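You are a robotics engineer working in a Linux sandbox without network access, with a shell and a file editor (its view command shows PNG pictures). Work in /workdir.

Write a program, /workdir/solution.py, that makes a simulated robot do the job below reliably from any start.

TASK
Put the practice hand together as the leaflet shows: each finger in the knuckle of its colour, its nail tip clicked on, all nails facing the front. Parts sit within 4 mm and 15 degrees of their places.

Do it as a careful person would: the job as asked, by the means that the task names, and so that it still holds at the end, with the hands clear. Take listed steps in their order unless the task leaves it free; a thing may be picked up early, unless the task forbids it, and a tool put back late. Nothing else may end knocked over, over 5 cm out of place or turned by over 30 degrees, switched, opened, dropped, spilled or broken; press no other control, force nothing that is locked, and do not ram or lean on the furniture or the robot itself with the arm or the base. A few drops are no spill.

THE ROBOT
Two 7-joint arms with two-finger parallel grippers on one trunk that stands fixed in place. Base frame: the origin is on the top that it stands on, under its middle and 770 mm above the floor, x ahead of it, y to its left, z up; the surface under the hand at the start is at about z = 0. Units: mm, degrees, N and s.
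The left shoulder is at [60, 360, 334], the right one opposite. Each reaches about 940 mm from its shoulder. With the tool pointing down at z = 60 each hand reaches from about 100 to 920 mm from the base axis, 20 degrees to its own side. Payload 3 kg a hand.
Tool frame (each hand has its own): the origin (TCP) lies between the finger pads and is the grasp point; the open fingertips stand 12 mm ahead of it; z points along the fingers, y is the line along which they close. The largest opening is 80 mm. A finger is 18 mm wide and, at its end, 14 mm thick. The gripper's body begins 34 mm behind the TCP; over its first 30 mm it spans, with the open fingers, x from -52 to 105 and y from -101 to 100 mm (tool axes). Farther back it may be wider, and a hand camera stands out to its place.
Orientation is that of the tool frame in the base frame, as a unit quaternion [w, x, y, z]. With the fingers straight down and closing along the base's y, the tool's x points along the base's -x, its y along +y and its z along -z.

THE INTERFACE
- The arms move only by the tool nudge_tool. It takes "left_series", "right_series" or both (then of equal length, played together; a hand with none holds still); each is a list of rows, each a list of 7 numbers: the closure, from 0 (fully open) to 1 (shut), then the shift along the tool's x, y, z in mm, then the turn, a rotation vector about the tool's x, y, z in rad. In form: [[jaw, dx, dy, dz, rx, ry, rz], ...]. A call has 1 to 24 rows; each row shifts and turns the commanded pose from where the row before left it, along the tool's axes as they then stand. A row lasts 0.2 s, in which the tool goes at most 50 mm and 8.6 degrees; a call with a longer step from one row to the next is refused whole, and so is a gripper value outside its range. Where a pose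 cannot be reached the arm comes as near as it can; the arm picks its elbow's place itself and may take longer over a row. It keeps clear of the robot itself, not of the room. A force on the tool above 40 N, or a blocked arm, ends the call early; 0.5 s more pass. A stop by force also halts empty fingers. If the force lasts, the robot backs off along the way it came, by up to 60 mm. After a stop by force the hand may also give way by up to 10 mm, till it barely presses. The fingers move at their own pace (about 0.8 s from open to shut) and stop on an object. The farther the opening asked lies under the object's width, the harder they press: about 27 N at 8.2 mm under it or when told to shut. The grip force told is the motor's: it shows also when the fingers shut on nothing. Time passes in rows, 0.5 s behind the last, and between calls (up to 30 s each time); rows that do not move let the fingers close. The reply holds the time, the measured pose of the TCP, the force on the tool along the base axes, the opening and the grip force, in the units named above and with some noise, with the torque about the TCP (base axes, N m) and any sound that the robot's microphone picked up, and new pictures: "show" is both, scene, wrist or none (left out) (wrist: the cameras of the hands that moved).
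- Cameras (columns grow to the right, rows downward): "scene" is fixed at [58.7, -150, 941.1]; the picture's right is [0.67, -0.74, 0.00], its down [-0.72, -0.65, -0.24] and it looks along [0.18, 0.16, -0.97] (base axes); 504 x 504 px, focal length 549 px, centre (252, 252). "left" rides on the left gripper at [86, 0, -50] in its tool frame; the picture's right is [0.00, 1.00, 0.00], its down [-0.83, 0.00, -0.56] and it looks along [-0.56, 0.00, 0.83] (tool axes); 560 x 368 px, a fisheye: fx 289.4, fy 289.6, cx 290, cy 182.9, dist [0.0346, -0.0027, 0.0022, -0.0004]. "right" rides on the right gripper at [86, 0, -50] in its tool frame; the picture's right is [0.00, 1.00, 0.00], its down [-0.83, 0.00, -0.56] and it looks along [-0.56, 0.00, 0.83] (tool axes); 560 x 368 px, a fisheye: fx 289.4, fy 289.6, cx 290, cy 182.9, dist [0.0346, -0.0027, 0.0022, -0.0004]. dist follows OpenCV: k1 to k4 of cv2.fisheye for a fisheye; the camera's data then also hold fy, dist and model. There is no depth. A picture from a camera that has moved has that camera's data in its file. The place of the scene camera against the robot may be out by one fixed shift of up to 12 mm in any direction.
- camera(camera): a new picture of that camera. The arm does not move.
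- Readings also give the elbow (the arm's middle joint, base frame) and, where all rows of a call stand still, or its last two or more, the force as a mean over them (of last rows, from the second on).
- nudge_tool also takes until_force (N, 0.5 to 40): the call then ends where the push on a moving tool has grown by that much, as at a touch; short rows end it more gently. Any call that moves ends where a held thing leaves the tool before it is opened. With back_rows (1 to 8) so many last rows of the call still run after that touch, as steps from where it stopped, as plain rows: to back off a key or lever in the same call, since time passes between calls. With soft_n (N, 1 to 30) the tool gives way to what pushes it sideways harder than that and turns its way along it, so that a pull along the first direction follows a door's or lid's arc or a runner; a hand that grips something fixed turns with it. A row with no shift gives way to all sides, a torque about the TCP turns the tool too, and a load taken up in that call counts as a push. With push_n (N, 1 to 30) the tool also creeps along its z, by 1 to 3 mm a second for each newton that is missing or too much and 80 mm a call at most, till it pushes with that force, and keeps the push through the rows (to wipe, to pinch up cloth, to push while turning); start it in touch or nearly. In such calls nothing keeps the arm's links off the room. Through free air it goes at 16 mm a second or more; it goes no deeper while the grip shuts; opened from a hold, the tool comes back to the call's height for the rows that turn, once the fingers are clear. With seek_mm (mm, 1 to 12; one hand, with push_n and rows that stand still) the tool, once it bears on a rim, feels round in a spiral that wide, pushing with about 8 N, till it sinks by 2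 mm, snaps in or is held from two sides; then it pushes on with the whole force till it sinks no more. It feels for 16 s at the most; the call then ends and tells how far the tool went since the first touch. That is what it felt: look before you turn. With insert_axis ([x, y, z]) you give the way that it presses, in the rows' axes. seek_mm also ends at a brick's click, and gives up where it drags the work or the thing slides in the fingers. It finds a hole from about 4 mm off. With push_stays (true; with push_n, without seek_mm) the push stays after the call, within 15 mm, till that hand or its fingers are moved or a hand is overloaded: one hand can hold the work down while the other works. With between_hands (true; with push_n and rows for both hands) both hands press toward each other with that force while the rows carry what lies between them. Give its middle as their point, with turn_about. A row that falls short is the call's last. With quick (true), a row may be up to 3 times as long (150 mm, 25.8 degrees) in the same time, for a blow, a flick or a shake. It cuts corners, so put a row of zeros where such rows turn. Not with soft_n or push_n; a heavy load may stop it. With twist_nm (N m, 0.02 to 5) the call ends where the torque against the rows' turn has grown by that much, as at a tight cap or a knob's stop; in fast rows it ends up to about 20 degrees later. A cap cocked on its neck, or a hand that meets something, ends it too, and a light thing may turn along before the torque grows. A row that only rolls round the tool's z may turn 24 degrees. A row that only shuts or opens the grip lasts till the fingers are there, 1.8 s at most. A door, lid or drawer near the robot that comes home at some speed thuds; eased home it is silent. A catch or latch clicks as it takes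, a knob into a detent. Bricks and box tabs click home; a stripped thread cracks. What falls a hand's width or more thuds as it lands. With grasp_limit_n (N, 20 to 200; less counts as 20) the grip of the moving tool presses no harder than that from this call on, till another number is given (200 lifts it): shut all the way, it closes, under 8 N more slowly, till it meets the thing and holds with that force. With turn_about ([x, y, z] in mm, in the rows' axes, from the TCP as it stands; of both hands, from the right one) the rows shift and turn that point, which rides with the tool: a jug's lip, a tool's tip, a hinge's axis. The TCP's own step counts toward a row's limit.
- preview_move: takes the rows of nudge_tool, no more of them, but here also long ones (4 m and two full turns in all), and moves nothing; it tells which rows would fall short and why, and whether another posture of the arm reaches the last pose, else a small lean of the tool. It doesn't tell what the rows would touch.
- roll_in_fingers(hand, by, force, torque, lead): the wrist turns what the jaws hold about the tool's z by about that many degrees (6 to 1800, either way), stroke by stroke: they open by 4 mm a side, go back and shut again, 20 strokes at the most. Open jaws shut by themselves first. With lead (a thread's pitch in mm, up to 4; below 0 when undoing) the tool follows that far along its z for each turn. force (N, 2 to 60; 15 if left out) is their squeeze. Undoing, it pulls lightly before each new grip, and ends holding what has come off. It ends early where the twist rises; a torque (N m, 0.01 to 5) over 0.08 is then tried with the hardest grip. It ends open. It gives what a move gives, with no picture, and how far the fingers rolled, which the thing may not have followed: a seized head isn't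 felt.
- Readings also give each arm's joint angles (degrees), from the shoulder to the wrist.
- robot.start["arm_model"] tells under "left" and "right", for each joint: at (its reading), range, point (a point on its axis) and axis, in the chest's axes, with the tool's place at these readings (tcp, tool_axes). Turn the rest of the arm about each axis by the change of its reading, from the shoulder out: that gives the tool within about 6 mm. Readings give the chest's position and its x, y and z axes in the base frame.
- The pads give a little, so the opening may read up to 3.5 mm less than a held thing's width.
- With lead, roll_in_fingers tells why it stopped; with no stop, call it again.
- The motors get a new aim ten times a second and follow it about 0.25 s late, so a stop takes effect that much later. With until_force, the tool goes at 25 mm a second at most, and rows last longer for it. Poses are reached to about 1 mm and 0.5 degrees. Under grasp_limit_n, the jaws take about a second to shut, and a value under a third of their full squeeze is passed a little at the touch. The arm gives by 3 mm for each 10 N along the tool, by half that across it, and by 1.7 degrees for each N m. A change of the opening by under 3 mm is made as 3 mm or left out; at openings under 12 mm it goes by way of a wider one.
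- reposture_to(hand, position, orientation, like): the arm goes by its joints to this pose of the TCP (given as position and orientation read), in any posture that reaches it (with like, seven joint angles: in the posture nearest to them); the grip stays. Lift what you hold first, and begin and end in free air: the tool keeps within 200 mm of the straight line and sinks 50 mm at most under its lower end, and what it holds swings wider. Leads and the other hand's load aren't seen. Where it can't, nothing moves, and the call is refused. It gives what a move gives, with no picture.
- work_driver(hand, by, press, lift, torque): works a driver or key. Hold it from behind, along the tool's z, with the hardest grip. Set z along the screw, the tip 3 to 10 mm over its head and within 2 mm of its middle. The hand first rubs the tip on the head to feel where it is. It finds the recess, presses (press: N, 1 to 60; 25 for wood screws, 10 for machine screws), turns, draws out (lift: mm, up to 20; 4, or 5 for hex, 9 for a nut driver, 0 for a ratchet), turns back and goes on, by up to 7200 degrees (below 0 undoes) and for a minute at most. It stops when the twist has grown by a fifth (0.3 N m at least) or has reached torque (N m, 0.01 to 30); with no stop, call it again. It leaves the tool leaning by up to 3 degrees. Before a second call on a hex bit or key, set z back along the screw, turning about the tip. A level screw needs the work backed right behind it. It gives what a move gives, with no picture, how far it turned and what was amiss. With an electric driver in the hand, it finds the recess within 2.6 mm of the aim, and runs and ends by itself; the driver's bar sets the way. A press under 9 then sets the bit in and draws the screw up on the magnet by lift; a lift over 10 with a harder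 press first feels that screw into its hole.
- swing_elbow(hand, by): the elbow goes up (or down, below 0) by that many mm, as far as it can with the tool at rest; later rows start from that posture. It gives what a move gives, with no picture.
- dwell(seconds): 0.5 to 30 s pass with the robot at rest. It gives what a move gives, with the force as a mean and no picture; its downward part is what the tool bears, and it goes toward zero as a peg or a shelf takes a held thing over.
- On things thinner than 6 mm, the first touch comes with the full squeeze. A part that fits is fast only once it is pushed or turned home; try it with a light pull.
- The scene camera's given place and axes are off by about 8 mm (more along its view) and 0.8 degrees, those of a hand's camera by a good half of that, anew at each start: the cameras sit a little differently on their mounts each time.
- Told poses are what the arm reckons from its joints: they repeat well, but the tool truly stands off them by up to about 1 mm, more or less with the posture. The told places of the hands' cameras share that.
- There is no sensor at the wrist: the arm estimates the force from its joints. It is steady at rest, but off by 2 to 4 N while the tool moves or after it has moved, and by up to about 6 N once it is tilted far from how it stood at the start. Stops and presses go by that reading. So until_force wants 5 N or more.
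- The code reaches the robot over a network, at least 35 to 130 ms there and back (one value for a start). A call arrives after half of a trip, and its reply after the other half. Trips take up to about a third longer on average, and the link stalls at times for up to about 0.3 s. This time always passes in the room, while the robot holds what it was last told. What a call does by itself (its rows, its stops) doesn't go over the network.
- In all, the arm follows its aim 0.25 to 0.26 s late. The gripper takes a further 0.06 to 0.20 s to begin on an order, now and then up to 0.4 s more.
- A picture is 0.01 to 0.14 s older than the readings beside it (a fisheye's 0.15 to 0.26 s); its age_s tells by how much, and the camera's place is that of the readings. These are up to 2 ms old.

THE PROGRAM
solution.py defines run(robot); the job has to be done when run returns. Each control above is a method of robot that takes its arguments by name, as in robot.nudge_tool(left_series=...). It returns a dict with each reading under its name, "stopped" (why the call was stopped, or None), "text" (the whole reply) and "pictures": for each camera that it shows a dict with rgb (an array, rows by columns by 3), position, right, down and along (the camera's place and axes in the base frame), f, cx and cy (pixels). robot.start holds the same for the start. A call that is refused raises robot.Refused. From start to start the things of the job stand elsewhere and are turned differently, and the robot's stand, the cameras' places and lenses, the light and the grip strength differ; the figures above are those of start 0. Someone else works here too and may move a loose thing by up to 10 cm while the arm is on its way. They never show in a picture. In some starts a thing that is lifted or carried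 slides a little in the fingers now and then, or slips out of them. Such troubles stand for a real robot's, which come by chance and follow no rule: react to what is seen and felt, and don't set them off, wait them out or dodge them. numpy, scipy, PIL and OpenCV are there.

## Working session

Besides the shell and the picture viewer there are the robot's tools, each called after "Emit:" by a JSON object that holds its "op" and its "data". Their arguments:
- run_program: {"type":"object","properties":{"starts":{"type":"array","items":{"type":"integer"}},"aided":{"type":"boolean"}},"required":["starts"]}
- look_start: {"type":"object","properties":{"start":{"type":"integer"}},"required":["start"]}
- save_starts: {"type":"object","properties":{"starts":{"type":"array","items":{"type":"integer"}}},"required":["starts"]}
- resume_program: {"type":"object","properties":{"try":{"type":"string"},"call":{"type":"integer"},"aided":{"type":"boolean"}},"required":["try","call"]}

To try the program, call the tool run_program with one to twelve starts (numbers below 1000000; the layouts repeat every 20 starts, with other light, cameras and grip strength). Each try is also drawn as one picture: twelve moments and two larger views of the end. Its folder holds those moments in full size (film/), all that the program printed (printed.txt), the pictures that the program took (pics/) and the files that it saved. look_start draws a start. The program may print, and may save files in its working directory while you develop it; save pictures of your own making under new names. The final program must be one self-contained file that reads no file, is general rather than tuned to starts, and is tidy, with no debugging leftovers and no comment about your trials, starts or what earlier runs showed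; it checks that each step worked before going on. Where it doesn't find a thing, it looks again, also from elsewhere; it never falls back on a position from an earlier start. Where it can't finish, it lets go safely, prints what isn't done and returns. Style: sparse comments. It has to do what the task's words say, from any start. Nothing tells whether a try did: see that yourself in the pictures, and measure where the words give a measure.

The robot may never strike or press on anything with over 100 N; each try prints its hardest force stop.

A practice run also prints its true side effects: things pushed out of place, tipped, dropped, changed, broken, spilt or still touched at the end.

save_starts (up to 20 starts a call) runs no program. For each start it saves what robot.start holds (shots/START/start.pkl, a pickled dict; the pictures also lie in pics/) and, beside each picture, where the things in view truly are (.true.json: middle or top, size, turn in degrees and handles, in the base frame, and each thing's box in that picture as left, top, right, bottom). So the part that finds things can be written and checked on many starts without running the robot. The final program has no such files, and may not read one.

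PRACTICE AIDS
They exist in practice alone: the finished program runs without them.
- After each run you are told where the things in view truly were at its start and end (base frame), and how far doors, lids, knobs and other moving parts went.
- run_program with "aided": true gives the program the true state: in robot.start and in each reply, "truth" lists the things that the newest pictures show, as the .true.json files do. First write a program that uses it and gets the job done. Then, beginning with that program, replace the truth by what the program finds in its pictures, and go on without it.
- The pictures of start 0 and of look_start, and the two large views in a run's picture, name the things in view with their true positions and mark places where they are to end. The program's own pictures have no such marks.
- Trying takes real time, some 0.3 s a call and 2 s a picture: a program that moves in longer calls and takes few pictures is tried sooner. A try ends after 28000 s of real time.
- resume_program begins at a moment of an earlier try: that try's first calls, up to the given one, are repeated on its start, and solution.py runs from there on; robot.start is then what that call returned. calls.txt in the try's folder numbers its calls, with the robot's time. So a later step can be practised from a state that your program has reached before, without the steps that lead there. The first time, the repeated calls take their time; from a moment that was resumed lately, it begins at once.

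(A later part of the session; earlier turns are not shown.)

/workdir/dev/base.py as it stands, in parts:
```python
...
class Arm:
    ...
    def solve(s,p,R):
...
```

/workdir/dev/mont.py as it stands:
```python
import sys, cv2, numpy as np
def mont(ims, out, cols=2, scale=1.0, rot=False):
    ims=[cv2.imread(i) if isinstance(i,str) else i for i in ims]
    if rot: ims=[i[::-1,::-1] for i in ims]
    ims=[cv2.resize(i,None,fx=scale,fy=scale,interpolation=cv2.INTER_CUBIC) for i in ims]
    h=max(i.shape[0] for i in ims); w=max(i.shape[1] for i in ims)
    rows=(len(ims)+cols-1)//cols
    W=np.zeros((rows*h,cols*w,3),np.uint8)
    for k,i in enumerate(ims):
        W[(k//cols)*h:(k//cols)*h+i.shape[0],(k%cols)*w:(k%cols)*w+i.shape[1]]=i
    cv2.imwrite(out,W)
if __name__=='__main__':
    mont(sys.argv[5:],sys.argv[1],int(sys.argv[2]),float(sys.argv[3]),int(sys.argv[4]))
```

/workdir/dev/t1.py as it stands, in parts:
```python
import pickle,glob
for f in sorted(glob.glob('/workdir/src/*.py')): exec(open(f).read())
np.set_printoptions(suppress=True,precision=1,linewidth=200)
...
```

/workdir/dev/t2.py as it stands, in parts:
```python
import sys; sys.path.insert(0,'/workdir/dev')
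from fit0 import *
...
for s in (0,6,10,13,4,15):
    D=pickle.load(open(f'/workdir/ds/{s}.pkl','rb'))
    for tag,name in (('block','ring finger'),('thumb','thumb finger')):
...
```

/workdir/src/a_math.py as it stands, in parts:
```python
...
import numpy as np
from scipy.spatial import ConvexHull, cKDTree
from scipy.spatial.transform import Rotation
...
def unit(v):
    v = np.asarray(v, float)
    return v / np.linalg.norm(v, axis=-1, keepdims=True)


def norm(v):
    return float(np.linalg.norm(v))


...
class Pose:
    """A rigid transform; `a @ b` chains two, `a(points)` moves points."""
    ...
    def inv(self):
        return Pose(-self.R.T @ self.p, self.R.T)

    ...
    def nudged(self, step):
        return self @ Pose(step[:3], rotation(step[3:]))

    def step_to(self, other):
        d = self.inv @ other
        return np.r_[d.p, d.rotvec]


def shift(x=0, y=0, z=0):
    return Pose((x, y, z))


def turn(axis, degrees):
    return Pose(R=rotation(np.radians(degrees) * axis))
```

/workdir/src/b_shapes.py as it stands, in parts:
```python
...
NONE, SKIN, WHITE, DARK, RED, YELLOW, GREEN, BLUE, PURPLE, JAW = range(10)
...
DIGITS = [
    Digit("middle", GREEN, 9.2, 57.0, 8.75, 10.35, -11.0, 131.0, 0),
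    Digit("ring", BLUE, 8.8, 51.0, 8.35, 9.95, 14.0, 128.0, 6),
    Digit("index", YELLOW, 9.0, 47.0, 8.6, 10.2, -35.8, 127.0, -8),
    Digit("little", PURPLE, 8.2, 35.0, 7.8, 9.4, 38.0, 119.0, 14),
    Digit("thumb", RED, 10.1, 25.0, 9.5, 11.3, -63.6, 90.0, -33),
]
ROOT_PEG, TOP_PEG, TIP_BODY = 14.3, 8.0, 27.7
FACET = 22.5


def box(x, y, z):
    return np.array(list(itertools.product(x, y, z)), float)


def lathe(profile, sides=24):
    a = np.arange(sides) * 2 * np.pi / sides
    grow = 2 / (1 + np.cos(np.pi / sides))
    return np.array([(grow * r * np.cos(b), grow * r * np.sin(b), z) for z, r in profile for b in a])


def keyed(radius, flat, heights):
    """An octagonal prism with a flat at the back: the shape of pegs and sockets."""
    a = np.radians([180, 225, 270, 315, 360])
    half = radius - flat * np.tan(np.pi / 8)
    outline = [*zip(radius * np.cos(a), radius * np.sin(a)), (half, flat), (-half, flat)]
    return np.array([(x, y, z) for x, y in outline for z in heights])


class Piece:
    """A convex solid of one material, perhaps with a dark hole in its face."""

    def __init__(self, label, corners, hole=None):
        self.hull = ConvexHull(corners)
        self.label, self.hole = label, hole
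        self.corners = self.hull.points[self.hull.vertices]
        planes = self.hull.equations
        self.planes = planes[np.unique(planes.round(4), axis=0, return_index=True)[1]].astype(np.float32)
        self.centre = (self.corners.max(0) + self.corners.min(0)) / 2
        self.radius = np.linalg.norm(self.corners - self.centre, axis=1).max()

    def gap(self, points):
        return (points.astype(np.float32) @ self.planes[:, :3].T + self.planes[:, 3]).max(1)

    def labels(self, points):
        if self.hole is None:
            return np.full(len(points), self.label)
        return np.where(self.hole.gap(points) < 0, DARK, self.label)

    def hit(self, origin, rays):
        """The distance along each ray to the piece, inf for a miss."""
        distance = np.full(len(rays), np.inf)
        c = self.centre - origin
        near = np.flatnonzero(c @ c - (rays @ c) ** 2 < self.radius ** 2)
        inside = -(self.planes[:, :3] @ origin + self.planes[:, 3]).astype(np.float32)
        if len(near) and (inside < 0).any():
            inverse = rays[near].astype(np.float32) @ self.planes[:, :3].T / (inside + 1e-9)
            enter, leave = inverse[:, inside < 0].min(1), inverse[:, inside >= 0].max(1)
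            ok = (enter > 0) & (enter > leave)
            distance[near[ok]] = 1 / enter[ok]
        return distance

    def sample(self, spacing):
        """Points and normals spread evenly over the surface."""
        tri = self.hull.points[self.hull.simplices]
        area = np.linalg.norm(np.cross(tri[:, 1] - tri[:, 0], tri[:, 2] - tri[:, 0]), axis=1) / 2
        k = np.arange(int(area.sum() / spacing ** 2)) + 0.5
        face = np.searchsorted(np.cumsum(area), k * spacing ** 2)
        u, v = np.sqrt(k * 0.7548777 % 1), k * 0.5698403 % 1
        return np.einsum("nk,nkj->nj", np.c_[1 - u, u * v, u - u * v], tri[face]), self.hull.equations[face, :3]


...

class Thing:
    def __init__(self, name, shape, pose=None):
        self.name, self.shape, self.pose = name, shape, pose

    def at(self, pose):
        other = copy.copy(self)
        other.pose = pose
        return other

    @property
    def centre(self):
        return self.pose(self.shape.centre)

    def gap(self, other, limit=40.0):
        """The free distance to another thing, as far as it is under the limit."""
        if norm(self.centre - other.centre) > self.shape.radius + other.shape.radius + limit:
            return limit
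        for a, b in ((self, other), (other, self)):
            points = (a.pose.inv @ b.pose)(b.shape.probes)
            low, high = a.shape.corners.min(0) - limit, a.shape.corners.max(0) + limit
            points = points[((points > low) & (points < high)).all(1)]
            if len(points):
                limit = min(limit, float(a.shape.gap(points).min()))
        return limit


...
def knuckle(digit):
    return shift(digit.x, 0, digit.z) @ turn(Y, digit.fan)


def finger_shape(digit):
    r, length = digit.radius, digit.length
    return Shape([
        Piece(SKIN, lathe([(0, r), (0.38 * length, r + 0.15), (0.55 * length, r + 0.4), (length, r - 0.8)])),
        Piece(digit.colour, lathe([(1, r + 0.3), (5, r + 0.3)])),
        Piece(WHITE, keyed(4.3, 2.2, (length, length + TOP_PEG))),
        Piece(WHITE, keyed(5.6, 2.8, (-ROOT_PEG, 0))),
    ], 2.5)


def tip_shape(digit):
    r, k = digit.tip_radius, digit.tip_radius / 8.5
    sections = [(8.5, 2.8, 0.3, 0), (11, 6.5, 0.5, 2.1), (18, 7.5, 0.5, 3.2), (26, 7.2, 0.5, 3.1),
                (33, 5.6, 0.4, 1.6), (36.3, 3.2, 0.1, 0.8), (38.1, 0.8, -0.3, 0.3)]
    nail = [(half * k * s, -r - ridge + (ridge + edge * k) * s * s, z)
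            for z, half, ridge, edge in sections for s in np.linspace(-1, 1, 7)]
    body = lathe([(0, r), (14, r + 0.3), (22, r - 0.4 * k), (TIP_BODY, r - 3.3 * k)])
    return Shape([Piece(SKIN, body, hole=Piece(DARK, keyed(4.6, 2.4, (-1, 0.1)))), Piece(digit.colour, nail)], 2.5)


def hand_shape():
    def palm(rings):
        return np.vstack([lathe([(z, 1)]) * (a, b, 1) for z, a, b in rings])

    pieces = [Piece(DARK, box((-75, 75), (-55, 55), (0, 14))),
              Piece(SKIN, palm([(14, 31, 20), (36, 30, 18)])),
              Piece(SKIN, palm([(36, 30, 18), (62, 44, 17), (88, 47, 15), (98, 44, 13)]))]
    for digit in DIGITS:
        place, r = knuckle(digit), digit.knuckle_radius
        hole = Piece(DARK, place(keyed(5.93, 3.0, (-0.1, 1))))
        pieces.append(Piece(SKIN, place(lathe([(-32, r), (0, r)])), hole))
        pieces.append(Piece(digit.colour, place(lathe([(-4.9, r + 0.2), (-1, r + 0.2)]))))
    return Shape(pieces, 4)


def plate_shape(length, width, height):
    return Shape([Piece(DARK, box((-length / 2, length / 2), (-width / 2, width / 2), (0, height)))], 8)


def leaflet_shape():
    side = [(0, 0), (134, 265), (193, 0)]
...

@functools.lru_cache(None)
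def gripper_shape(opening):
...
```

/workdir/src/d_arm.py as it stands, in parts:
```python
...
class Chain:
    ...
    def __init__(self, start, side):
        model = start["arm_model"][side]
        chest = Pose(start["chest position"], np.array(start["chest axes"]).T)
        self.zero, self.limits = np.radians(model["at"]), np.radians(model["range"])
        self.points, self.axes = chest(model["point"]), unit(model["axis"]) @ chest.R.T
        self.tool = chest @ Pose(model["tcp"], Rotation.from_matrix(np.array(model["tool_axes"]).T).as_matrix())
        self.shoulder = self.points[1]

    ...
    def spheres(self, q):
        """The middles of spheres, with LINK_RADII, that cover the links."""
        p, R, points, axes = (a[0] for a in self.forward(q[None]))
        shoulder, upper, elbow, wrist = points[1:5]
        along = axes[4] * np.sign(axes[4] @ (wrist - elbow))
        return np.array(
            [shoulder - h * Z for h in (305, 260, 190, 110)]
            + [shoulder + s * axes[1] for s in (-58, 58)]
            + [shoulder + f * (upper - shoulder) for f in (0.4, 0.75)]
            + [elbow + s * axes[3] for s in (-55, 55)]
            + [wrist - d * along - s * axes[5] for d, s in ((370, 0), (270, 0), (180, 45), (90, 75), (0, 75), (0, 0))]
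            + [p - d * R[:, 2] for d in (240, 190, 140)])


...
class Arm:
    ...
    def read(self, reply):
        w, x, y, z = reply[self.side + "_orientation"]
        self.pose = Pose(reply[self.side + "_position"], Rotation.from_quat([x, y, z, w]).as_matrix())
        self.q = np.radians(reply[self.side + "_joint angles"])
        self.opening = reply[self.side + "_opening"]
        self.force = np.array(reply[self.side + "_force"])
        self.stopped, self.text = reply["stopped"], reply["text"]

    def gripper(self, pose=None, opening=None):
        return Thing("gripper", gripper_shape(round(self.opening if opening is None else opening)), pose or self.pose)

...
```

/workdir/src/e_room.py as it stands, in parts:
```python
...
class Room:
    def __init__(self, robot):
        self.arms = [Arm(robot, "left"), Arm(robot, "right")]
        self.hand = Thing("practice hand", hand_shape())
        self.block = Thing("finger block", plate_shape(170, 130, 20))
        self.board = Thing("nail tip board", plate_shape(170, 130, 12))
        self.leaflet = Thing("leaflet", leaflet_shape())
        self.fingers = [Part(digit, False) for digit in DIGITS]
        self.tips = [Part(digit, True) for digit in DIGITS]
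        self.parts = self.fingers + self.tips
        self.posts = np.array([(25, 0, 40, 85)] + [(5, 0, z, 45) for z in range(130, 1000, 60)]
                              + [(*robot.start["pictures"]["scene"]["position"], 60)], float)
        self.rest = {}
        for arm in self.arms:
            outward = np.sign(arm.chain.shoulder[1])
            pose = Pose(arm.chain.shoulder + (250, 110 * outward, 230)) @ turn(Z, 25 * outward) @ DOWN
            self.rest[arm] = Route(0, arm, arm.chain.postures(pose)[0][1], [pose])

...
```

View /workdir/v/a.png

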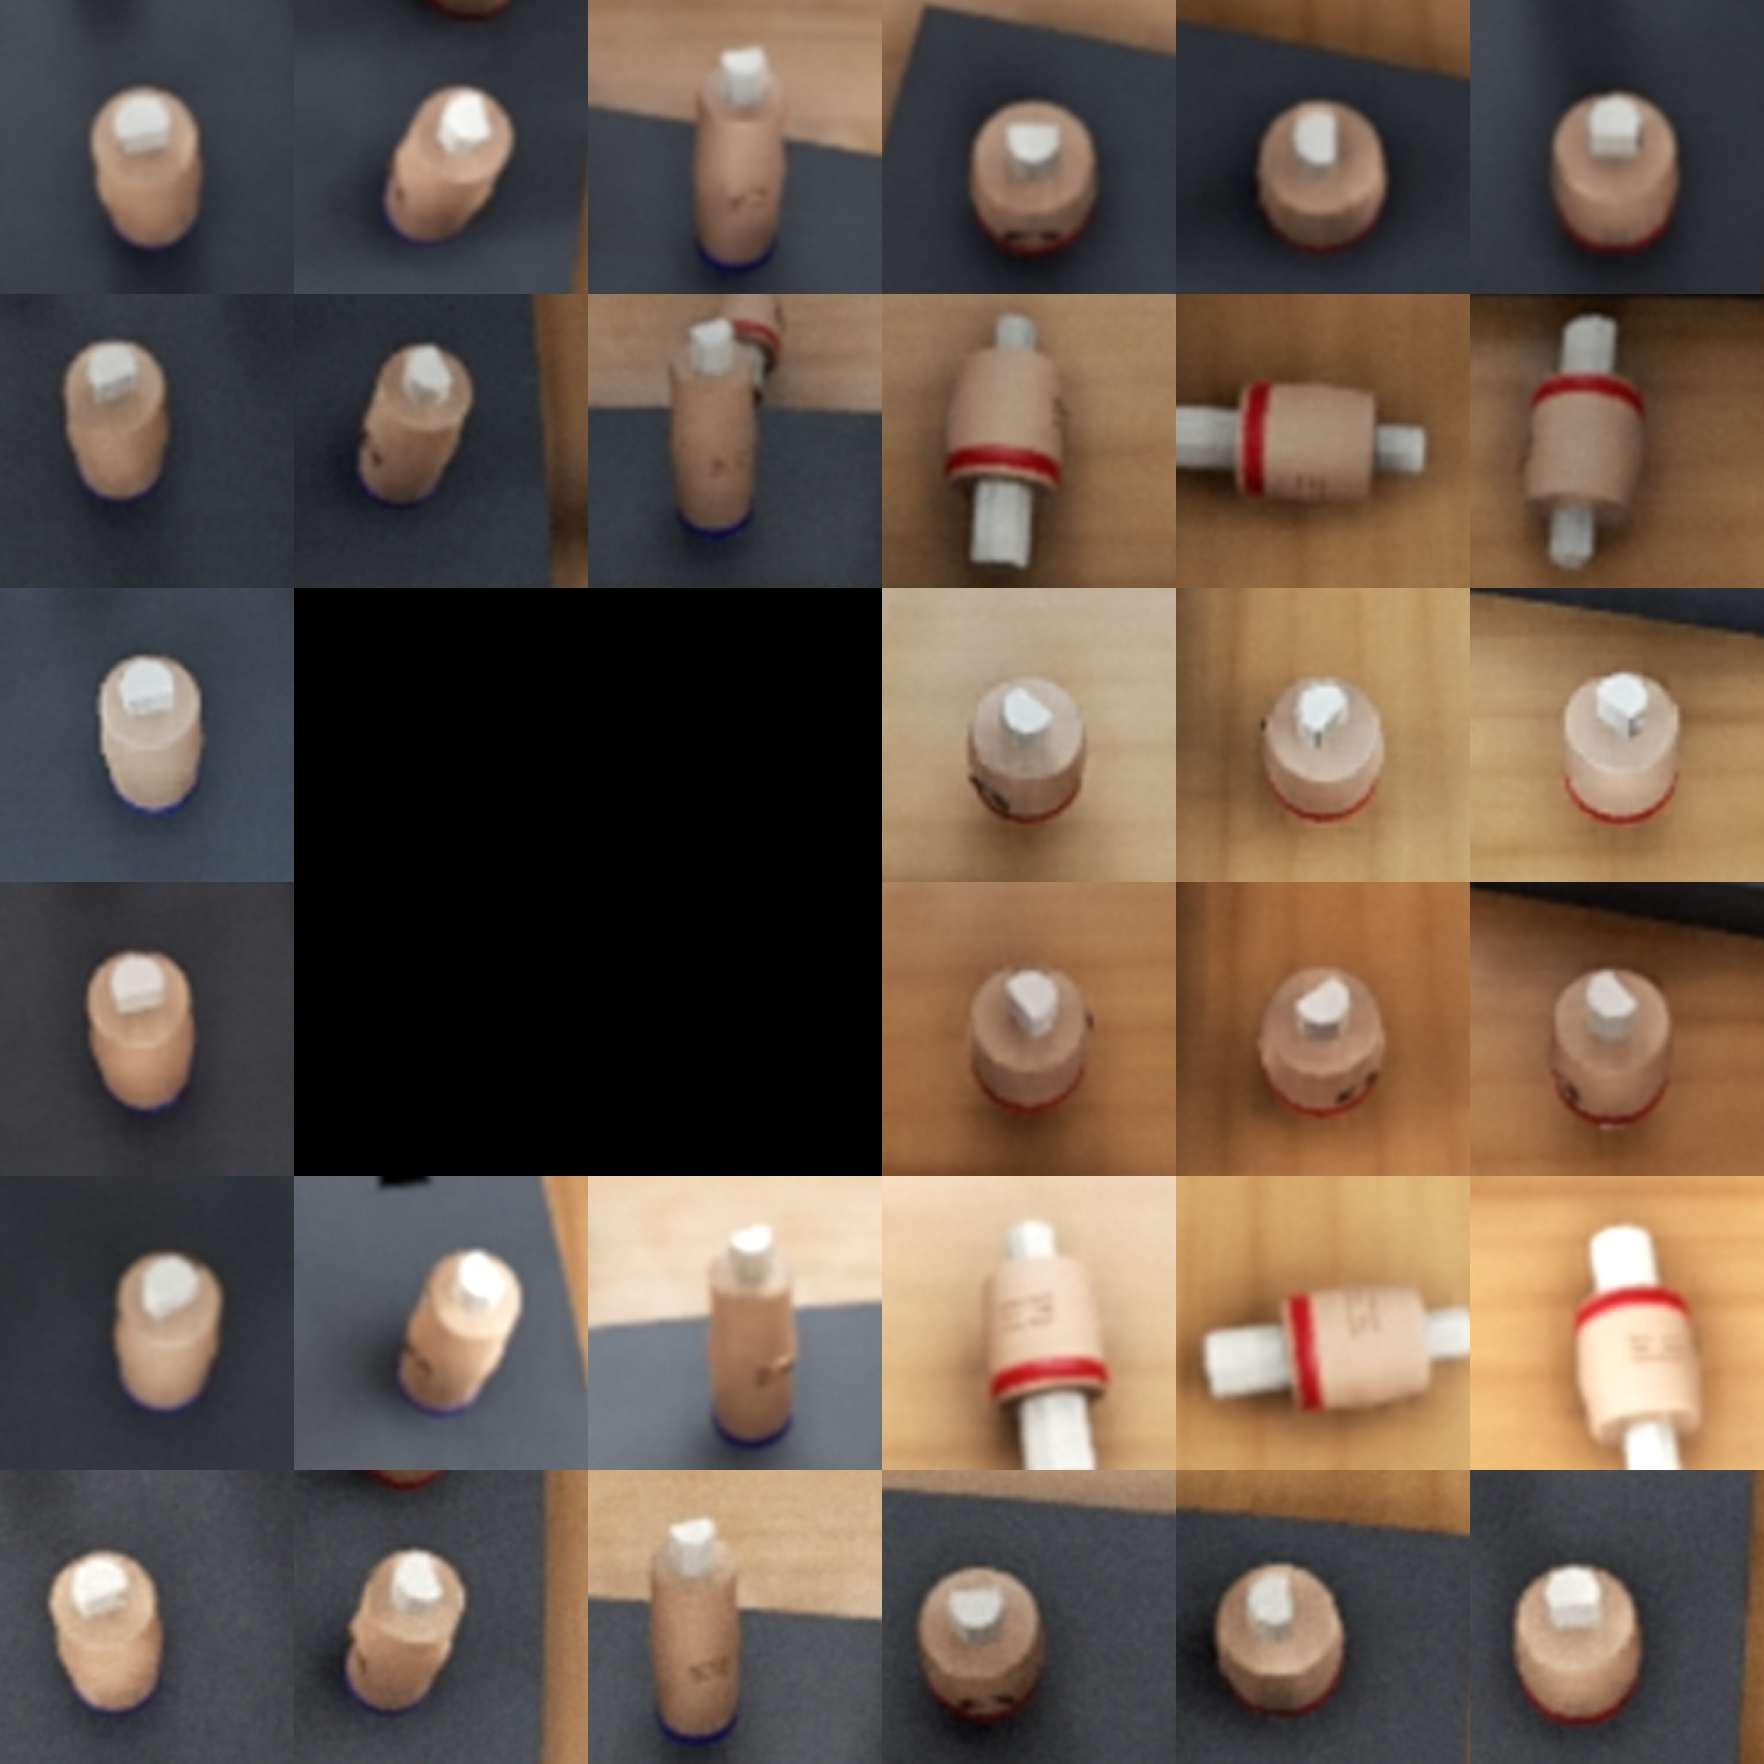

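```bash
cd /workdir && python - <<'EOF'
s=open('src/b_shapes.py').read()
a=s.index('class Piece:'); b=s.index('class Thing:')
s=s[:a]+'''class Piece:
    """A convex solid of one material. Marks are solids that paint the surface within them."""

    def __init__(self, label, corners, marks=(), exact=True):
        self.hull = ConvexHull(corners)
        self.label, self.marks, self.exact = label, marks, exact
        self.corners = self.hull.points[self.hull.vertices]
        planes = self.hull.equations
        self.planes = planes[np.unique(planes.round(4), axis=0, return_index=True)[1]].astype(np.float32)
        self.centre, self.radius = bounding_sphere(self.corners)

    def gap(self, points):
        return (points.astype(np.float32) @ self.planes[:, :3].T + self.planes[:, 3]).max(1)

    def paint(self, points):
        """For each point the number of the mark on it, 0 for none."""
        found = np.zeros(len(points), int)
        for number, mark in enumerate(self.marks, 1):
            found[mark.gap(points) < 0] = number
        return found

    def hit(self, origin, rays):
        """The distance along each ray to the piece, inf for a miss."""
        distance = np.full(len(rays), np.inf)
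        c = self.centre - origin
        near = np.flatnonzero(c @ c - (rays @ c) ** 2 < self.radius ** 2)
        inside = -(self.planes[:, :3] @ origin + self.planes[:, 3]).astype(np.float32)
        if len(near) and (inside < 0).any():
            inverse = self.planes[:, :3] / (inside[:, None] + 1e-9) @ rays[near].astype(np.float32).T
            enter, leave = inverse[inside < 0].min(0), inverse[inside >= 0].max(0)
            ok = (enter > 0) & (enter > leave)
            distance[near[ok]] = 1 / enter[ok]
        return distance

    def sample(self, spacing):
        """Points spread evenly over the surface, with their normals and labels."""
        tri = self.hull.points[self.hull.simplices]
        area = np.linalg.norm(np.cross(tri[:, 1] - tri[:, 0], tri[:, 2] - tri[:, 0]), axis=1) / 2
        k = np.arange(int(area.sum() / spacing ** 2)) + 0.5
        face = np.searchsorted(np.cumsum(area), k * spacing ** 2)
        u, v = np.sqrt(k * 0.7548777 % 1), k * 0.5698403 % 1
        points = np.einsum("nk,nkj->nj", np.c_[1 - u, u * v, u - u * v], tri[face])
        labels = np.array([piece.label for piece in (self, *self.marks)])
        return points, self.hull.equations[face, :3], labels[self.paint(points)]


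class Shape:
    def __init__(self, pieces, spacing):
        self.pieces, self.spacing = pieces, spacing
        self.corners = np.vstack([p.corners for p in pieces])
        self.centre, self.radius = bounding_sphere(self.corners)
        points, normals, labels = map(np.concatenate, zip(*(p.sample(spacing) for p in pieces)))
        outside = self.gap(points + 0.1 * normals) > 0
        self.points, self.normals, self.labels = points[outside], normals[outside], labels[outside]
        self.probes = np.vstack([self.points] + [p.corners[::1 + len(p.corners) // 40] for p in pieces])

    def gap(self, points):
        return np.min([p.gap(points) for p in self.pieces], axis=0)

    @functools.cached_property
    def shown(self):
        """The area that each surface point shows from each of the SIDES."""
        areas = []
        for side in SIDES:
            eye = self.centre + (150 + 2 * self.radius) * side
            rays, distance = unit(self.points - eye), np.linalg.norm(self.points - eye, axis=1)
            seen = np.min([p.hit(eye, rays) for p in self.pieces], axis=0) > distance - 0.5
            areas.append(seen * np.maximum(0, -(rays * self.normals).sum(1)) * self.spacing ** 2)
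        return np.array(areas, np.float32)


'''+s[b:]
s=s.replace('''def keyed(radius''','''def end_face(label, z, place=Pose()):
    return Piece(label, place(box((-99, 99), (-99, 99), (z - 0.01, z + 0.01))))


def bounding_sphere(points):
    centre = (points.max(0) + points.min(0)) / 2
    return centre, np.linalg.norm(points - centre, axis=1).max()


def keyed(radius''')
s=s.replace("FACET = 22.5\n","FACET = 22.5\nSIDES = unit([v for v in itertools.product(range(-3, 4), repeat=3) if max(map(abs, v)) == 3])\n")
a=s.index('def finger_shape'); b=s.index('@functools.lru_cache')
s=s[:a]+'''def finger_shape(digit):
    r, length = digit.radius, digit.length
    body = lathe([(0, r), (0.38 * length, r + 0.15), (0.55 * length, r + 0.4), (length, r - 0.8)])
    return Shape([
        Piece(SKIN, body, [end_face(SKIN, length)]),
        Piece(digit.colour, lathe([(1, r + 0.3), (5, r + 0.3)])),
        Piece(WHITE, keyed(4.3, 2.2, (length, length + TOP_PEG)), [end_face(WHITE, length + TOP_PEG)]),
        Piece(WHITE, keyed(5.6, 2.8, (-ROOT_PEG, 0))),
    ], 2.5)


def tip_shape(digit):
    r, k = digit.tip_radius, digit.tip_radius / 8.5
    sections = [(8.5, 2.8, 0.3, 0), (11, 6.5, 0.5, 2.1), (18, 7.5, 0.5, 3.2), (26, 7.2, 0.5, 3.1),
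                (33, 5.6, 0.4, 1.6), (36.3, 3.2, 0.1, 0.8), (38.1, 0.8, -0.3, 0.3)]
    nail = [(half * k * s, -r - ridge + (ridge + edge * k) * s * s, z)
            for z, half, ridge, edge in sections for s in np.linspace(-1, 1, 7)]
    body = lathe([(0, r), (14, r + 0.3), (22, r - 0.4 * k), (TIP_BODY, r - 3.3 * k)])
    hole = Piece(DARK, keyed(4.6, 2.4, (-1, 0.1)))
    return Shape([Piece(SKIN, body, [hole]), Piece(digit.colour, nail)], 2.5)


def hand_shape():
    def palm(rings):
        return Piece(SKIN, np.vstack([lathe([(z, 1)]) * (a, b, 1) for z, a, b in rings]), exact=False)

    pieces = [Piece(DARK, box((-75, 75), (-55, 55), (0, HAND_BASE)), exact=False),
              palm([(HAND_BASE, 31, 20), (36, 30, 18)]),
              palm([(36, 30, 18), (62, 44, 17), (88, 47, 15), (98, 44, 13)])]
    for digit in DIGITS:
        place, r = knuckle(digit), digit.knuckle_radius
        hole = Piece(DARK, place(keyed(5.93, 3.0, (-0.1, 1))))
        pieces.append(Piece(SKIN, place(lathe([(-32, r), (-8, r)])), exact=False))
        pieces.append(Piece(SKIN, place(lathe([(-8, r), (0, r)])), [end_face(SKIN, 0, place), hole]))
        pieces.append(Piece(digit.colour, place(lathe([(-4.9, r + 0.2), (-1, r + 0.2)]))))
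    return Shape(pieces, 4)


def plate_shape(height):
    return Shape([Piece(DARK, box((-85, 85), (-65, 65), (0, height)), [end_face(DARK, height)])], 8)


def leaflet_shape():
    side = [(0, 0), (134, 265), (193, 0)]
    return Shape([Piece(WHITE, [(x, y, z) for x in (-210, 210) for y, z in side])], 20)


'''+s[b:]
s=s.replace("ROOT_PEG, TOP_PEG, TIP_BODY = 14.3, 8.0, 27.7","ROOT_PEG, TOP_PEG, TIP_BODY, HAND_BASE = 14.3, 8.0, 27.7, 14.0")
open('src/b_shapes.py','w').write(s)
s=open('src/e_room.py').read()
s=s.replace("plate_shape(170, 130, 20)","plate_shape(20)").replace("plate_shape(170, 130, 12)","plate_shape(12)")
open('src/e_room.py','w').write(s)
s=open('src/d_arm.py').read()
s=s.replace("wrist - d * along - s * axes[5]","wrist - d * along + s * inward").replace("        return np.array(\n            [shoulder - h","        inward = axes[5] * -np.sign(shoulder[1])\n        return np.array(\n            [shoulder - h")
open('src/d_arm.py','w').write(s)
EOF
cat > src/c_vision.py <<'EOF'


# Vision: pictures, and fitting shapes to their edges.

OPPONENT = np.array([[0.5, 0.5, 0.5], [1.8, -1.8, 0], [0.8, 0.8, -1.6]], np.float32)
Outline = namedtuple("Outline", "pixels normals points")


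def picture_axes(picture):
    return Rotation.from_matrix(np.array([picture["right"], picture["down"], picture["along"]]).T).as_matrix()


class Camera:
    """A wrist camera; its pose is its place on the gripper."""

    def __init__(self, picture, tool):
        self.pose = self.told = tool.inv @ Pose(picture["position"], picture_axes(picture))
        self.size = np.array(picture["rgb"].shape[1::-1])
        self.focal = np.array([picture["f"], picture["fy"]], np.float32)
        self.centre = np.array([picture["cx"], picture["cy"]], np.float32)
        self.lens = np.array([*picture["dist"][::-1], 1], np.float32)

    def bent(self, angle):
        return angle * np.polyval(self.lens, angle * angle)

    def pixels(self, x, y, z):
        r = np.sqrt(x * x + y * y) + 1e-6
        scale = self.bent(np.minimum(np.arctan2(r, z), 1.6)) / r
        return x * scale * self.focal[0] + self.centre[0], y * scale * self.focal[1] + self.centre[1]

    def rays(self, pixels):
        flat, angles = (pixels - self.centre) / self.focal, np.linspace(0, 1.6, 400)
        r = np.linalg.norm(flat, axis=1) + 1e-9
        angle = np.interp(r, self.bent(angles), angles)
        return np.c_[flat * (np.sin(angle) / r)[:, None], np.cos(angle)]


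class View:
    """A picture; its pose is that of the tool which took it."""

    def __init__(self, picture, arm):
        self.camera, self.rgb = arm.camera, picture["rgb"]
        self.pose = self.told = Pose(arm.pose.p, picture_axes(picture) @ arm.camera.told.R.T)
        self.gripper = arm.gripper(self.pose)
        self.contrast = self.rgb.astype(np.float32) @ OPPONENT.T

    @property
    def eye(self):
        return self.pose @ self.camera.pose

    def project(self, points):
        return np.stack(self.camera.pixels(*self.eye.inv(points).T), -1)

    def rays(self, pixels):
        return self.camera.rays(pixels) @ self.eye.R.T

    def cast(self, pieces, pixels):
        """For each pixel the nearest of the placed pieces (-1 for none), the mark on it and its distance."""
        eye, rays = self.eye.p, self.rays(pixels)
        first, mark, depth = np.full(len(rays), -1), np.zeros(len(rays), int), np.full(len(rays), 5000.0)
        for i, (piece, pose) in enumerate(pieces):
            origin, local = (eye - pose.p) @ pose.R, rays @ pose.R
            distance = piece.hit(origin, local)
            nearer = np.flatnonzero(distance < depth)
            first[nearer], depth[nearer] = i, distance[nearer]
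            mark[nearer] = piece.paint(origin + local[nearer] * distance[nearer, None])
        return first, mark, depth

    def in_the_way(self, thing, others):
        """The pieces of other things that may hide some of a thing."""
        eye = self.eye.p
        axis, distance = unit(thing.centre - eye), norm(thing.centre - eye)
        found = []
        for other in [*others, self.gripper]:
            for piece in other.shape.pieces:
                offset = other.pose(piece.centre) - eye
                along = offset @ axis
                reach = piece.radius + 1.3 * thing.shape.radius * max(0, along + piece.radius) / distance
                if along - piece.radius < distance + thing.shape.radius and norm(offset - along * axis) < reach:
                    found.append((piece, other.pose))
        return found

    def outline(self, thing, others):
        """The edges that a thing should show: their pixels, their normals and their points on the thing."""
        pieces = [(piece, thing.pose) for piece in thing.shape.pieces]
        exact = np.array([piece.exact for piece, _ in pieces])
        corners = self.project(thing.pose(np.vstack([piece.corners for piece, _ in pieces if piece.exact])))
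        low, high = np.maximum(corners.min(0) - 4, 6), np.minimum(corners.max(0) + 4, self.camera.size - 6)
        if (high - low < 8).any():
            return None
        pieces += self.in_the_way(thing, others)
        exact = np.r_[exact, np.zeros(len(pieces) + 1 - len(exact), bool)]

        def regions(pixels):
            first, mark, depth = self.cast(pieces, pixels)
            return np.where(exact[first], 1 + 4 * first + mark, 0), depth - 1.5 * ~exact[first]

        step = np.clip(np.sqrt(np.prod(high - low)) / 70, 1.2, 3)
        grid = np.stack(np.meshgrid(*(np.arange(a, b, step) for a, b in zip(low, high))), -1)
        region = regions(grid.reshape(-1, 2))[0].reshape(grid.shape[:2])
        across, down = region[:, 1:] != region[:, :-1], region[1:] != region[:-1]
        a, b = np.r_[grid[:, :-1][across], grid[:-1][down]], np.r_[grid[:, 1:][across], grid[1:][down]]
        if len(a) < 10:
            return None
        region_a = np.r_[region[:, :-1][across], region[:-1][down]]
        for _ in range(4):
            middle = (a + b) / 2
            same = (regions(middle)[0] == region_a)[:, None]
            a, b = np.where(same, middle, a), np.where(same, b, middle)
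        sides, depths = (found.reshape(2, -1) for found in regions(np.r_[a, b]))
        pixels = (a + b) / 2
        keys = np.c_[pixels, 100 * np.sort(sides.T)]
        spacing, near = cKDTree(keys).query(keys, 5)
        local = pixels[near] - pixels[near].mean(1, keepdims=True)
        spread, axes = np.linalg.eigh(local.transpose(0, 2, 1) @ local)
        keep = (spread[:, 0] < 0.03 * spread[:, 1]) & (spacing[:, -1] < 4 * step)
        keep &= np.choose(depths.argmin(0), sides) > 0
        points = self.eye.p + self.rays(pixels) * depths.min(0)[:, None]
        return Outline(pixels[keep], axes[keep, :, 0], thing.pose.inv(points[keep])) if keep.any() else None

    def slopes(self, pixels, normals, reach):
        """The contrast across each edge at half-pixel steps within reach."""
        steps = np.arange(-reach - 1, reach + 1.1, 0.5)
        line = pixels[:, None] + normals[:, None] * steps[:, None]
        along = (normals[:, ::-1] * (1, -1))[:, None]
        profile = sum(cv2.remap(self.contrast, (line + k * along).astype(np.float32), None, cv2.INTER_CUBIC)
                      for k in (-1, 0, 1)) / 3
        return np.linalg.norm(profile[:, 4:] - profile[:, :-4], axis=-1)

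    def edges(self, pixels, normals, reach):
        """How far along each normal the picture has its edge, and how much that edge counts."""
        slopes = self.slopes(pixels, normals, reach)
        peak = slopes[:, 1:-1].argmax(1) + 1
        before, top, after = np.take_along_axis(slopes, peak[:, None] + (-1, 0, 1), 1).T
        offset = (peak + 0.5 * (before - after) / np.minimum(before - 2 * top + after, -1e-6)) / 2 - reach
        weight = (top >= np.maximum(before, after)) * np.clip((top - 8) / 30, 0, 1)
        return np.where(weight > 0, offset, 0), weight


def leeway(shifts, degrees, axes=np.eye(3)):
    """How firmly a guessed pose holds, given how far it may be off along and about the axes."""
    spread = np.r_[np.broadcast_to(shifts, 3), np.radians(np.broadcast_to(degrees, 3))]
    frame = np.kron(np.eye(2), axes)
    return frame @ np.diag(spread ** -2.0) @ frame.T


def refine(free, views, others, reaches):
    """Fits poses to the edges in the views, searching as many pixels far as each of the reaches says.

    `free` maps things, cameras and views to their leeway. Returns the share of the edges that were met.
    """
    things = [item for item in free if isinstance(item, Thing)]
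    anchors = [getattr(item, "told", item.pose) for item in free]
    firmness = block_diag(*free.values())
    met = 0.0
    for reach in reaches:
        rows, offsets, weights = [], [], []
        for view, thing in itertools.product(views, things):
            outline = view.outline(thing, [t for t in (*things, *others) if t is not thing])
            if outline is None:
                continue
            points = thing.pose(outline.points)
            slope = np.stack([((view.project(points + 0.2 * axis) - view.project(points - 0.2 * axis))
                               * outline.normals).sum(1) / 0.4 for axis in (X, Y, Z)], 1)
            moved = {thing: (1, thing.pose), view.camera: (-1, view.eye), view: (-1, view.pose)}
            row = np.zeros((len(points), len(free), 6))
            for i, item in enumerate(free):
                if item in moved:
                    sign, frame = moved[item]
                    row[:, i] = sign * np.c_[slope @ frame.R, np.cross(points - frame.p, slope) @ frame.R]
            offset, weight = view.edges(outline.pixels, outline.normals, reach)
            rows.append(row.reshape(len(points), -1)), offsets.append(offset), weights.append(weight)
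        if not rows:
            return 0.0
        rows, offsets, weights = map(np.concatenate, (rows, offsets, weights))
        pull = firmness @ np.concatenate([item.pose.step_to(anchor) for item, anchor in zip(free, anchors)])
        step = np.zeros(rows.shape[1])
        for scale in np.geomspace(reach, max(reach / 5, 0.6), 6):
            weighted = rows.T * (weights / 4 / (1 + ((offsets - rows @ step) / scale) ** 2) ** 2)
            step = np.linalg.solve(weighted @ rows + firmness, weighted @ offsets + pull)
        for item, change in zip(free, step.reshape(-1, 6)):
            item.pose = item.pose.nudged(change)
        met = np.mean((weights > 0) & (np.abs(offsets - rows @ step) < 0.9))
    return met
EOF
sed -i 's/^from scipy.spatial import ConvexHull/from scipy.linalg import block_diag\nfrom scipy.spatial import ConvexHull/' src/a_math.py
cat > dev/lib.py <<'EOF'
import pickle,glob,sys,time,os
os.environ['OMP_NUM_THREADS']='1'; os.environ['OPENBLAS_NUM_THREADS']='1'
sys.path.insert(0,'/workdir/dev')
from mont import mont
for f in sorted(glob.glob('/workdir/src/*.py')): exec(compile(open(f).read(),f,'exec'))
np.set_printoptions(suppress=True,precision=2,linewidth=200)
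class Rb: pass
def mkroom(D):
    r=Rb(); r.start=D['start']; return Room(r)
def mkview(room,l):
    arm=room.arms[l['side']=='right']; keep=arm.pose,arm.opening
    arm.pose=Pose(l['p'],l['R']); arm.opening=l['opening']
    v=View(l['pic'],arm); v.tag=l.get('tag'); v.side=l['side']; arm.pose,arm.opening=keep
    return v
def load(s):
    D=pickle.load(open(f'/workdir/ds/{s}.pkl','rb')); room=mkroom(D)
    return D,room,[mkview(room,l) for l in D['log']]
def ps(p): return '%s %s'%(p.p.round(2),np.degrees(p.rotvec).round(2))
def yaw_of(p): return np.degrees(np.arctan2(p.R[1,0],p.R[0,0]))
def wrap(a): return (a+180)%360-180
def overlay(v,things,center=None,half=60,zoom=4,others=(),dots=True):
    c=np.round(v.project(center)).astype(int) if center is not None else np.array([280,184])
    hx,hy=(half,half) if center is not None else (280,184)
    M=np.array([[zoom,0,-zoom*(c[0]-hx)],[0,zoom,-zoom*(c[1]-hy)]],float)
    im=cv2.warpAffine(np.ascontiguousarray(v.rgb[...,::-1]),M,(int(2*hx*zoom),int(2*hy*zoom)),flags=cv2.INTER_CUBIC)
    for t in things:
        o=v.outline(t,[x for x in list(things)+list(others) if x is not t])
        if o:
            for u in o.pixels:
                x,y=np.round(M@np.r_[u,1]).astype(int); k=2 if zoom>2 else 1
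                if 0<=x<im.shape[1]-1 and 0<=y<im.shape[0]-1: im[y:y+k,x:x+k]=(255,255,0)
    return im[::-1,::-1].copy()
def label(im,text):
    cv2.putText(im,text,(3,im.shape[0]-6),0,0.45,(255,255,255),1); return im
EOF
cat > dev/t3.py <<'EOF'
from lib import *
def truthfit(s):
    D,room,V=load(s); T=D['truth']
    big=[t for t in (room.hand,room.block,room.board) if t.name in T]
    for t in big: t.pose=shift(*T[t.name]['centre'][:2])@turn(Z,T[t.name]['yaw'])
    up=[]
    for p in room.parts:
        c=T[p.name]['centre']
        if p.is_tip and c[2]>29: p.pose=shift(c[0],c[1],12)@turn(Z,T[p.name]['yaw']); up.append(p)
        if not p.is_tip and c[2]>20: p.pose=shift(c[0],c[1],20 if c[2]>27 else 14.3)@turn(Z,T[p.name]['yaw']); up.append(p)
    free={t:leeway((5,5,.5),(.1,.1,3)) for t in big if t is not room.hand}
    free.update({a.camera:leeway(4,.6) for a in room.arms})
    t0=time.time()
    refine(free,V,[],(10,5))
    free[room.hand]=leeway((5,5,.5),(.1,.1,3))
    free.update({v:leeway(.3,.06) for v in V})
    m=refine(free,V,up,(4,2,2))
    print(s,'met %.2f'%m,'t %.1f'%(time.time()-t0),[ps(a.camera.told.inv@a.camera.pose) for a in room.arms])
    print('   ',[(t.pose.p-[*T[t.name]['centre'][:2],0]).round(1).tolist()+[round(float(wrap(yaw_of(t.pose)-T[t.name]['yaw'])),1)] for t in big],'verr',np.std([v.told.step_to(v.pose)[:3] for v in V],0))
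    for p in up:
        refine({p:leeway((2,2,.5),(.5,.5,2))},[v for v in V if v.tag!='over'] or V,[t for t in big+up if t is not p],(2,2))
    return D,room,V,big,up
if __name__=='__main__':
    out={}
    for s in map(int,sys.argv[1:]):
        D,room,V,big,up=truthfit(s)
        out=dict(things={t.name:(t.pose.p,t.pose.R) for t in big+up},cams=[(a.camera.pose.p,a.camera.pose.R) for a in room.arms],views=[(v.pose.p,v.pose.R) for v in V])
        pickle.dump(out,open(f'/workdir/ds/{s}_fit.pkl','wb'))
    mont([overlay(v,big+up,zoom=1.6) for v in V if v.tag in('hand','block','board')][::2][:4],'/workdir/v/a.png',2,1)
EOF
cd dev && python t3.py 0 1
```

```text
0 met 0.89 t 1.2 ['[3.76 3.75 5.57] [ 0.12 -0.56  0.61]', '[0.08 3.49 4.34] [ 0.31 -0.05  0.01]']
    [[0.1, 0.2, 0.6, -0.5], [-0.1, -0.4, -0.1, 0.2], [-0.4, 0.2, -0.6, -0.3]] verr [0.1  0.11 0.11]
1 met 0.90 t 1.0 ['[ 2.7  -2.45 -2.31] [-0.09  0.02 -0.1 ]', '[ 5.8   4.13 -0.59] [-0.08  0.29 -0.08]']
    [[0.6, 0.2, 0.6, -0.1], [0.4, 0.9, 0.4, 0.2], [0.3, -0.6, -0.3, -0.3]] verr [0.1  0.12 0.11]
```

View /workdir/v/a.png

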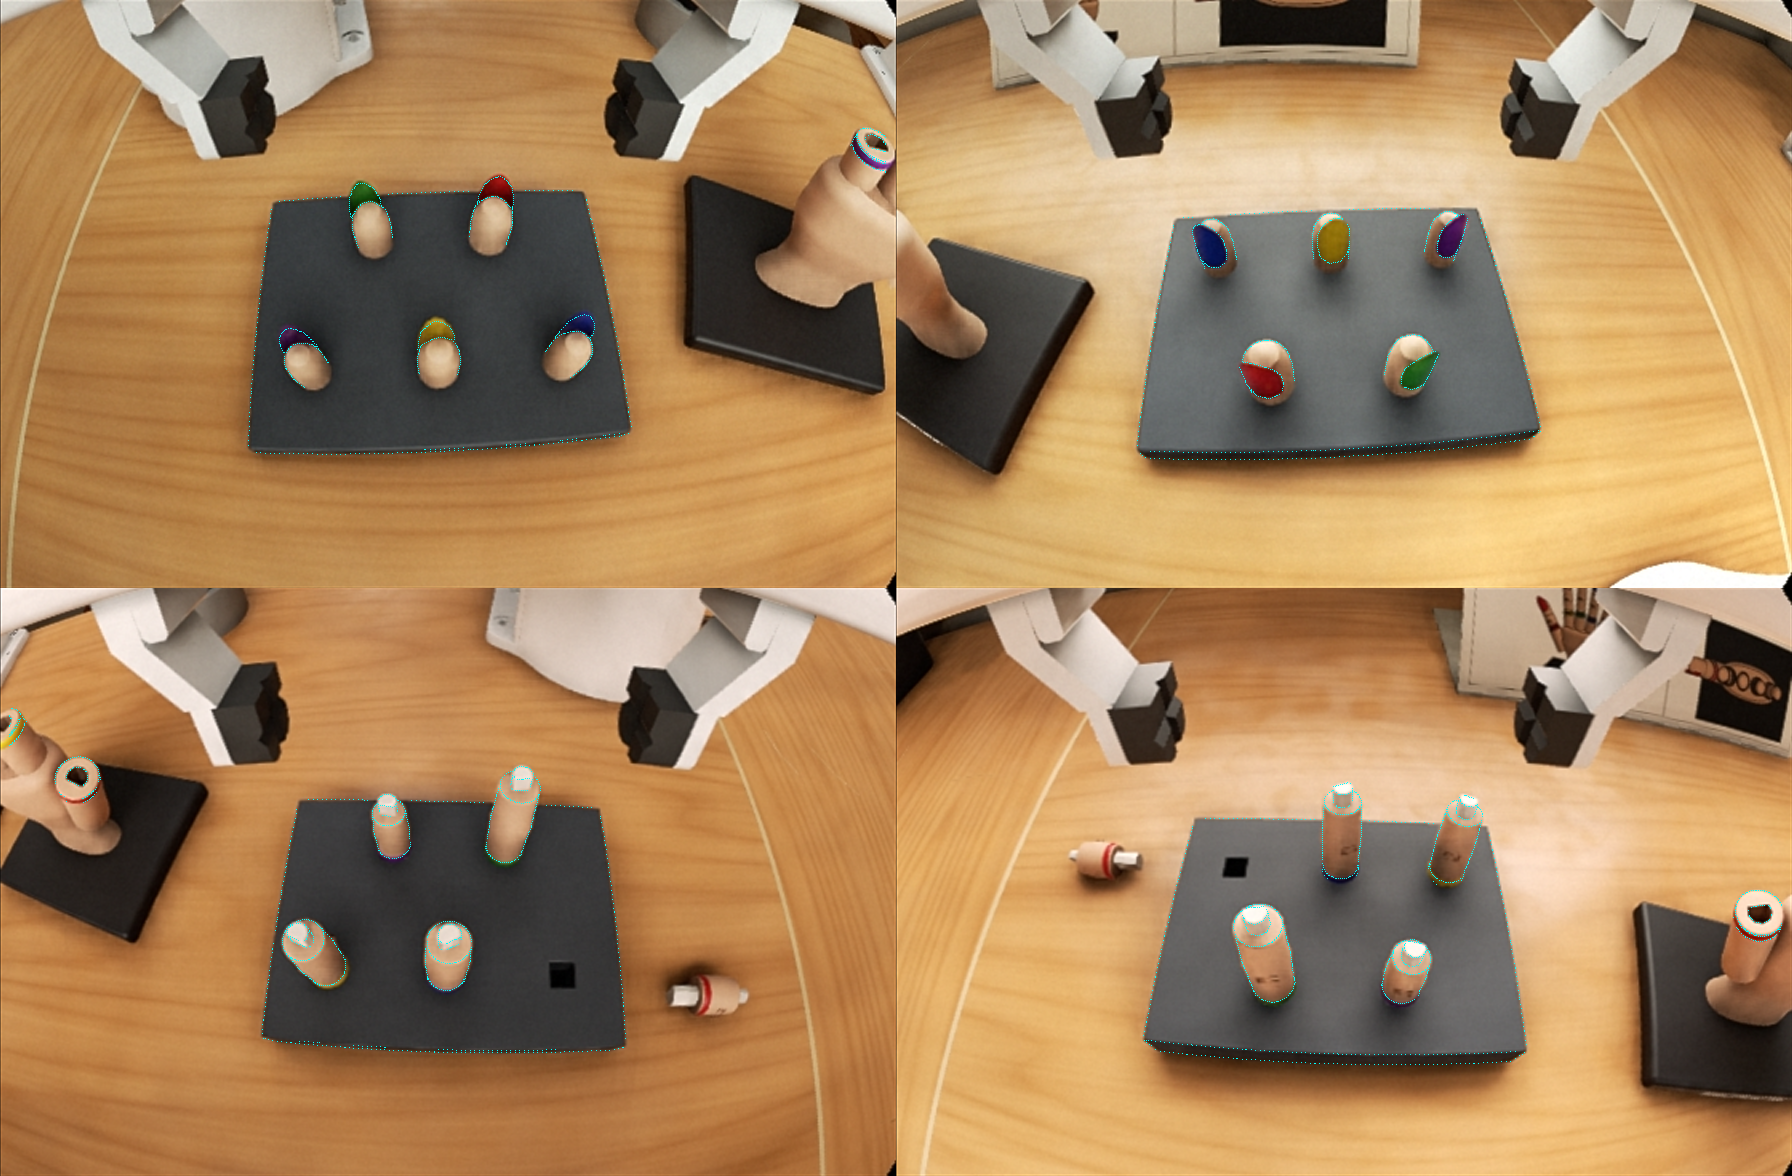

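```bash
cd /workdir/dev && python t3.py $(seq 2 19) | grep -v met | cut -c1-110; cat > t4.py <<'EOF'
from lib import *
def loadfit(s):
    D,room,V=load(s); F=pickle.load(open(f'/workdir/ds/{s}_fit.pkl','rb'))
    for t in [room.hand,room.block,room.board]+room.parts:
        if t.name in F['things']: t.pose=Pose(*F['things'][t.name])
    for a,c in zip(room.arms,F['cams']): a.camera.pose=Pose(*c)
    for v,c in zip(V,F['views']): v.pose=Pose(*c)
    return D,room,V
if __name__=='__main__':
  rng=np.random.default_rng(0); S=[]
  for s in range(20):
    D,room,V=loadfit(s); T=D['truth']
    pieces=[(p,t.pose) for t in room.things() for p in t.shape.pieces]; own=[t.name for t in room.things() for p in t.shape.pieces]
    G=np.stack(np.meshgrid(np.arange(560.),np.arange(368.)),-1).reshape(-1,2)
    for iv,v in enumerate(V):
        P=pieces+[(p,v.pose) for p in v.gripper.shape.pieces]
        first,mark,depth=v.cast(P,G); lab=np.zeros(len(G),int)
        for i,(p,_) in enumerate(P):
            m=first==i
            lab[m]=np.array([q.label for q in (p,*p.marks)])[mark[m]]
            if i<len(own) and own[i]=='practice hand': lab[m]+=20
            if i<len(own) and own[i].endswith('finger') and p.label>=RED: lab[m]+=10
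        r=v.rays(G); g=v.eye.p+r*(-v.eye.p[2]/np.minimum(r[:,2],-1e-3))[:,None]
        ok=(g[:,0]>170)&(g[:,0]<400)&(abs(g[:,1])<400); lab[(lab==0)&~ok]=-1
        for p in room.parts:
            if p.pose is None:
                c=np.array(T[p.name]['centre'])-v.eye.p; lab[(c@c-(r@c)**2<27**2)]=-1
        L=lab.reshape(368,560).astype(np.float32); k=np.ones((3,3)); pure=(cv2.erode(L,k)==cv2.dilate(L,k)).ravel()
        rgb=v.rgb.reshape(-1,3)
        small=cv2.medianBlur(cv2.resize(v.rgb,(140,92),interpolation=cv2.INTER_AREA),15); loc=cv2.resize(small,(560,368)).reshape(-1,3)
        for l in np.unique(lab):
            if l<0: continue
            i=np.flatnonzero((lab==l)&(pure|((l%10>=RED)&(l>10))))
            if len(i): i=rng.choice(i,min(len(i),300),replace=False); S.append(np.c_[np.full((len(i),3),(s,iv,l)),rgb[i],loc[i],G[i]])
  np.save('/workdir/ds/colours.npy',np.vstack(S))
EOF
time python t4.py
```

```text
    [[0.2, 0.0, 0.7, 0.5], [0.7, -0.7, 0.4, -0.0], [0.9, -0.7, -0.4, -0.1]] verr [0.2  0.24 0.13]
    [[0.2, -0.1, 0.5, 0.4], [-0.5, -0.1, -0.3, -0.2], [-1.3, -0.2, -0.0, -0.4]] verr [0.09 0.15 0.14]
    [[0.4, 0.5, 0.6, -0.2], [-0.0, -0.4, -0.1, 0.1], [0.3, -1.1, -0.4, 0.2]] verr [0.1  0.1  0.13]
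    [[0.2, -0.0, 0.4, 0.1], [0.3, -0.2, -0.2, -0.6], [0.1, -0.6, -0.6, 0.0]] verr [0.09 0.15 0.1 ]
    [[0.4, 0.5, 0.7, -0.1], [0.4, 0.5, 0.2, -0.1], [-0.2, 0.3, -0.7, -0.2]] verr [0.09 0.11 0.11]
    [[0.3, -0.1, 0.6, -0.7], [1.1, 0.2, -0.1, -0.4], [0.5, 0.2, -0.5, -0.5]] verr [0.07 0.07 0.05]
    [[0.9, -0.2, 0.7, 0.4], [-0.1, -0.3, 0.2, -0.3], [-0.1, -0.8, -0.3, 0.1]] verr [0.1  0.09 0.14]
    [[0.4, -0.2, 0.5, -0.4], [0.6, 0.5, 0.1, 0.4], [0.1, -0.3, -0.0, 0.4]] verr [0.11 0.11 0.12]
    [[-0.3, 0.4, 0.5, -0.3], [-0.2, 1.0, 0.3, 0.2], [-0.2, 0.2, -0.4, 0.4]] verr [0.12 0.06 0.13]
    [[0.2, 0.1, 0.6, 0.4], [0.6, 0.3, 0.5, 0.4], [-0.5, -0.3, -0.6, 0.4]] verr [0.1  0.12 0.1 ]
    [[0.0, 0.6, 0.7, -0.3], [-0.1, 0.1, 0.3, -0.1], [-1.1, -0.1, -0.4, 0.4]] verr [0.15 0.2  0.1 ]
    [[0.6, 0.5, 0.5, 0.4], [1.1, -0.3, 0.1, 0.3], [0.1, -0.7, -0.3, -0.5]] verr [0.12 0.13 0.13]
    [[-0.7, 0.6, 0.8, 0.2], [-0.4, 0.2, 0.3, -0.3], [-0.3, 0.0, -0.2, 0.1]] verr [0.1  0.11 0.13]
    [[-0.4, 0.6, 0.8, -0.7], [-0.2, 0.9, 0.7, 0.5], [-0.9, 0.7, -0.4, 0.2]] verr [0.15 0.15 0.08]
    [[0.1, 0.2, 0.4, -0.3], [0.5, 0.1, -0.0, -0.2], [-0.1, -0.5, -0.5, 0.1]] verr [0.07 0.09 0.16]
    [[-0.7, 0.5, 0.6, 0.2], [-1.6, 0.3, 0.5, 0.4], [0.3, 0.1, -0.2, -0.3]] verr [0.11 0.11 0.13]
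    [[0.1, 0.2, 0.7, -0.0], [0.4, 0.1, 0.1, -0.5], [0.2, -0.6, -0.3, -0.3]] verr [0.11 0.11 0.12]
    [[0.3, 0.1, 0.4, -0.0], [1.3, -0.3, 0.0, 0.2], [0.3, -0.4, -0.3, 0.2]] verr [0.09 0.08 0.14]
real	0m29.402s
user	0m29.140s
sys	0m0.316s
```

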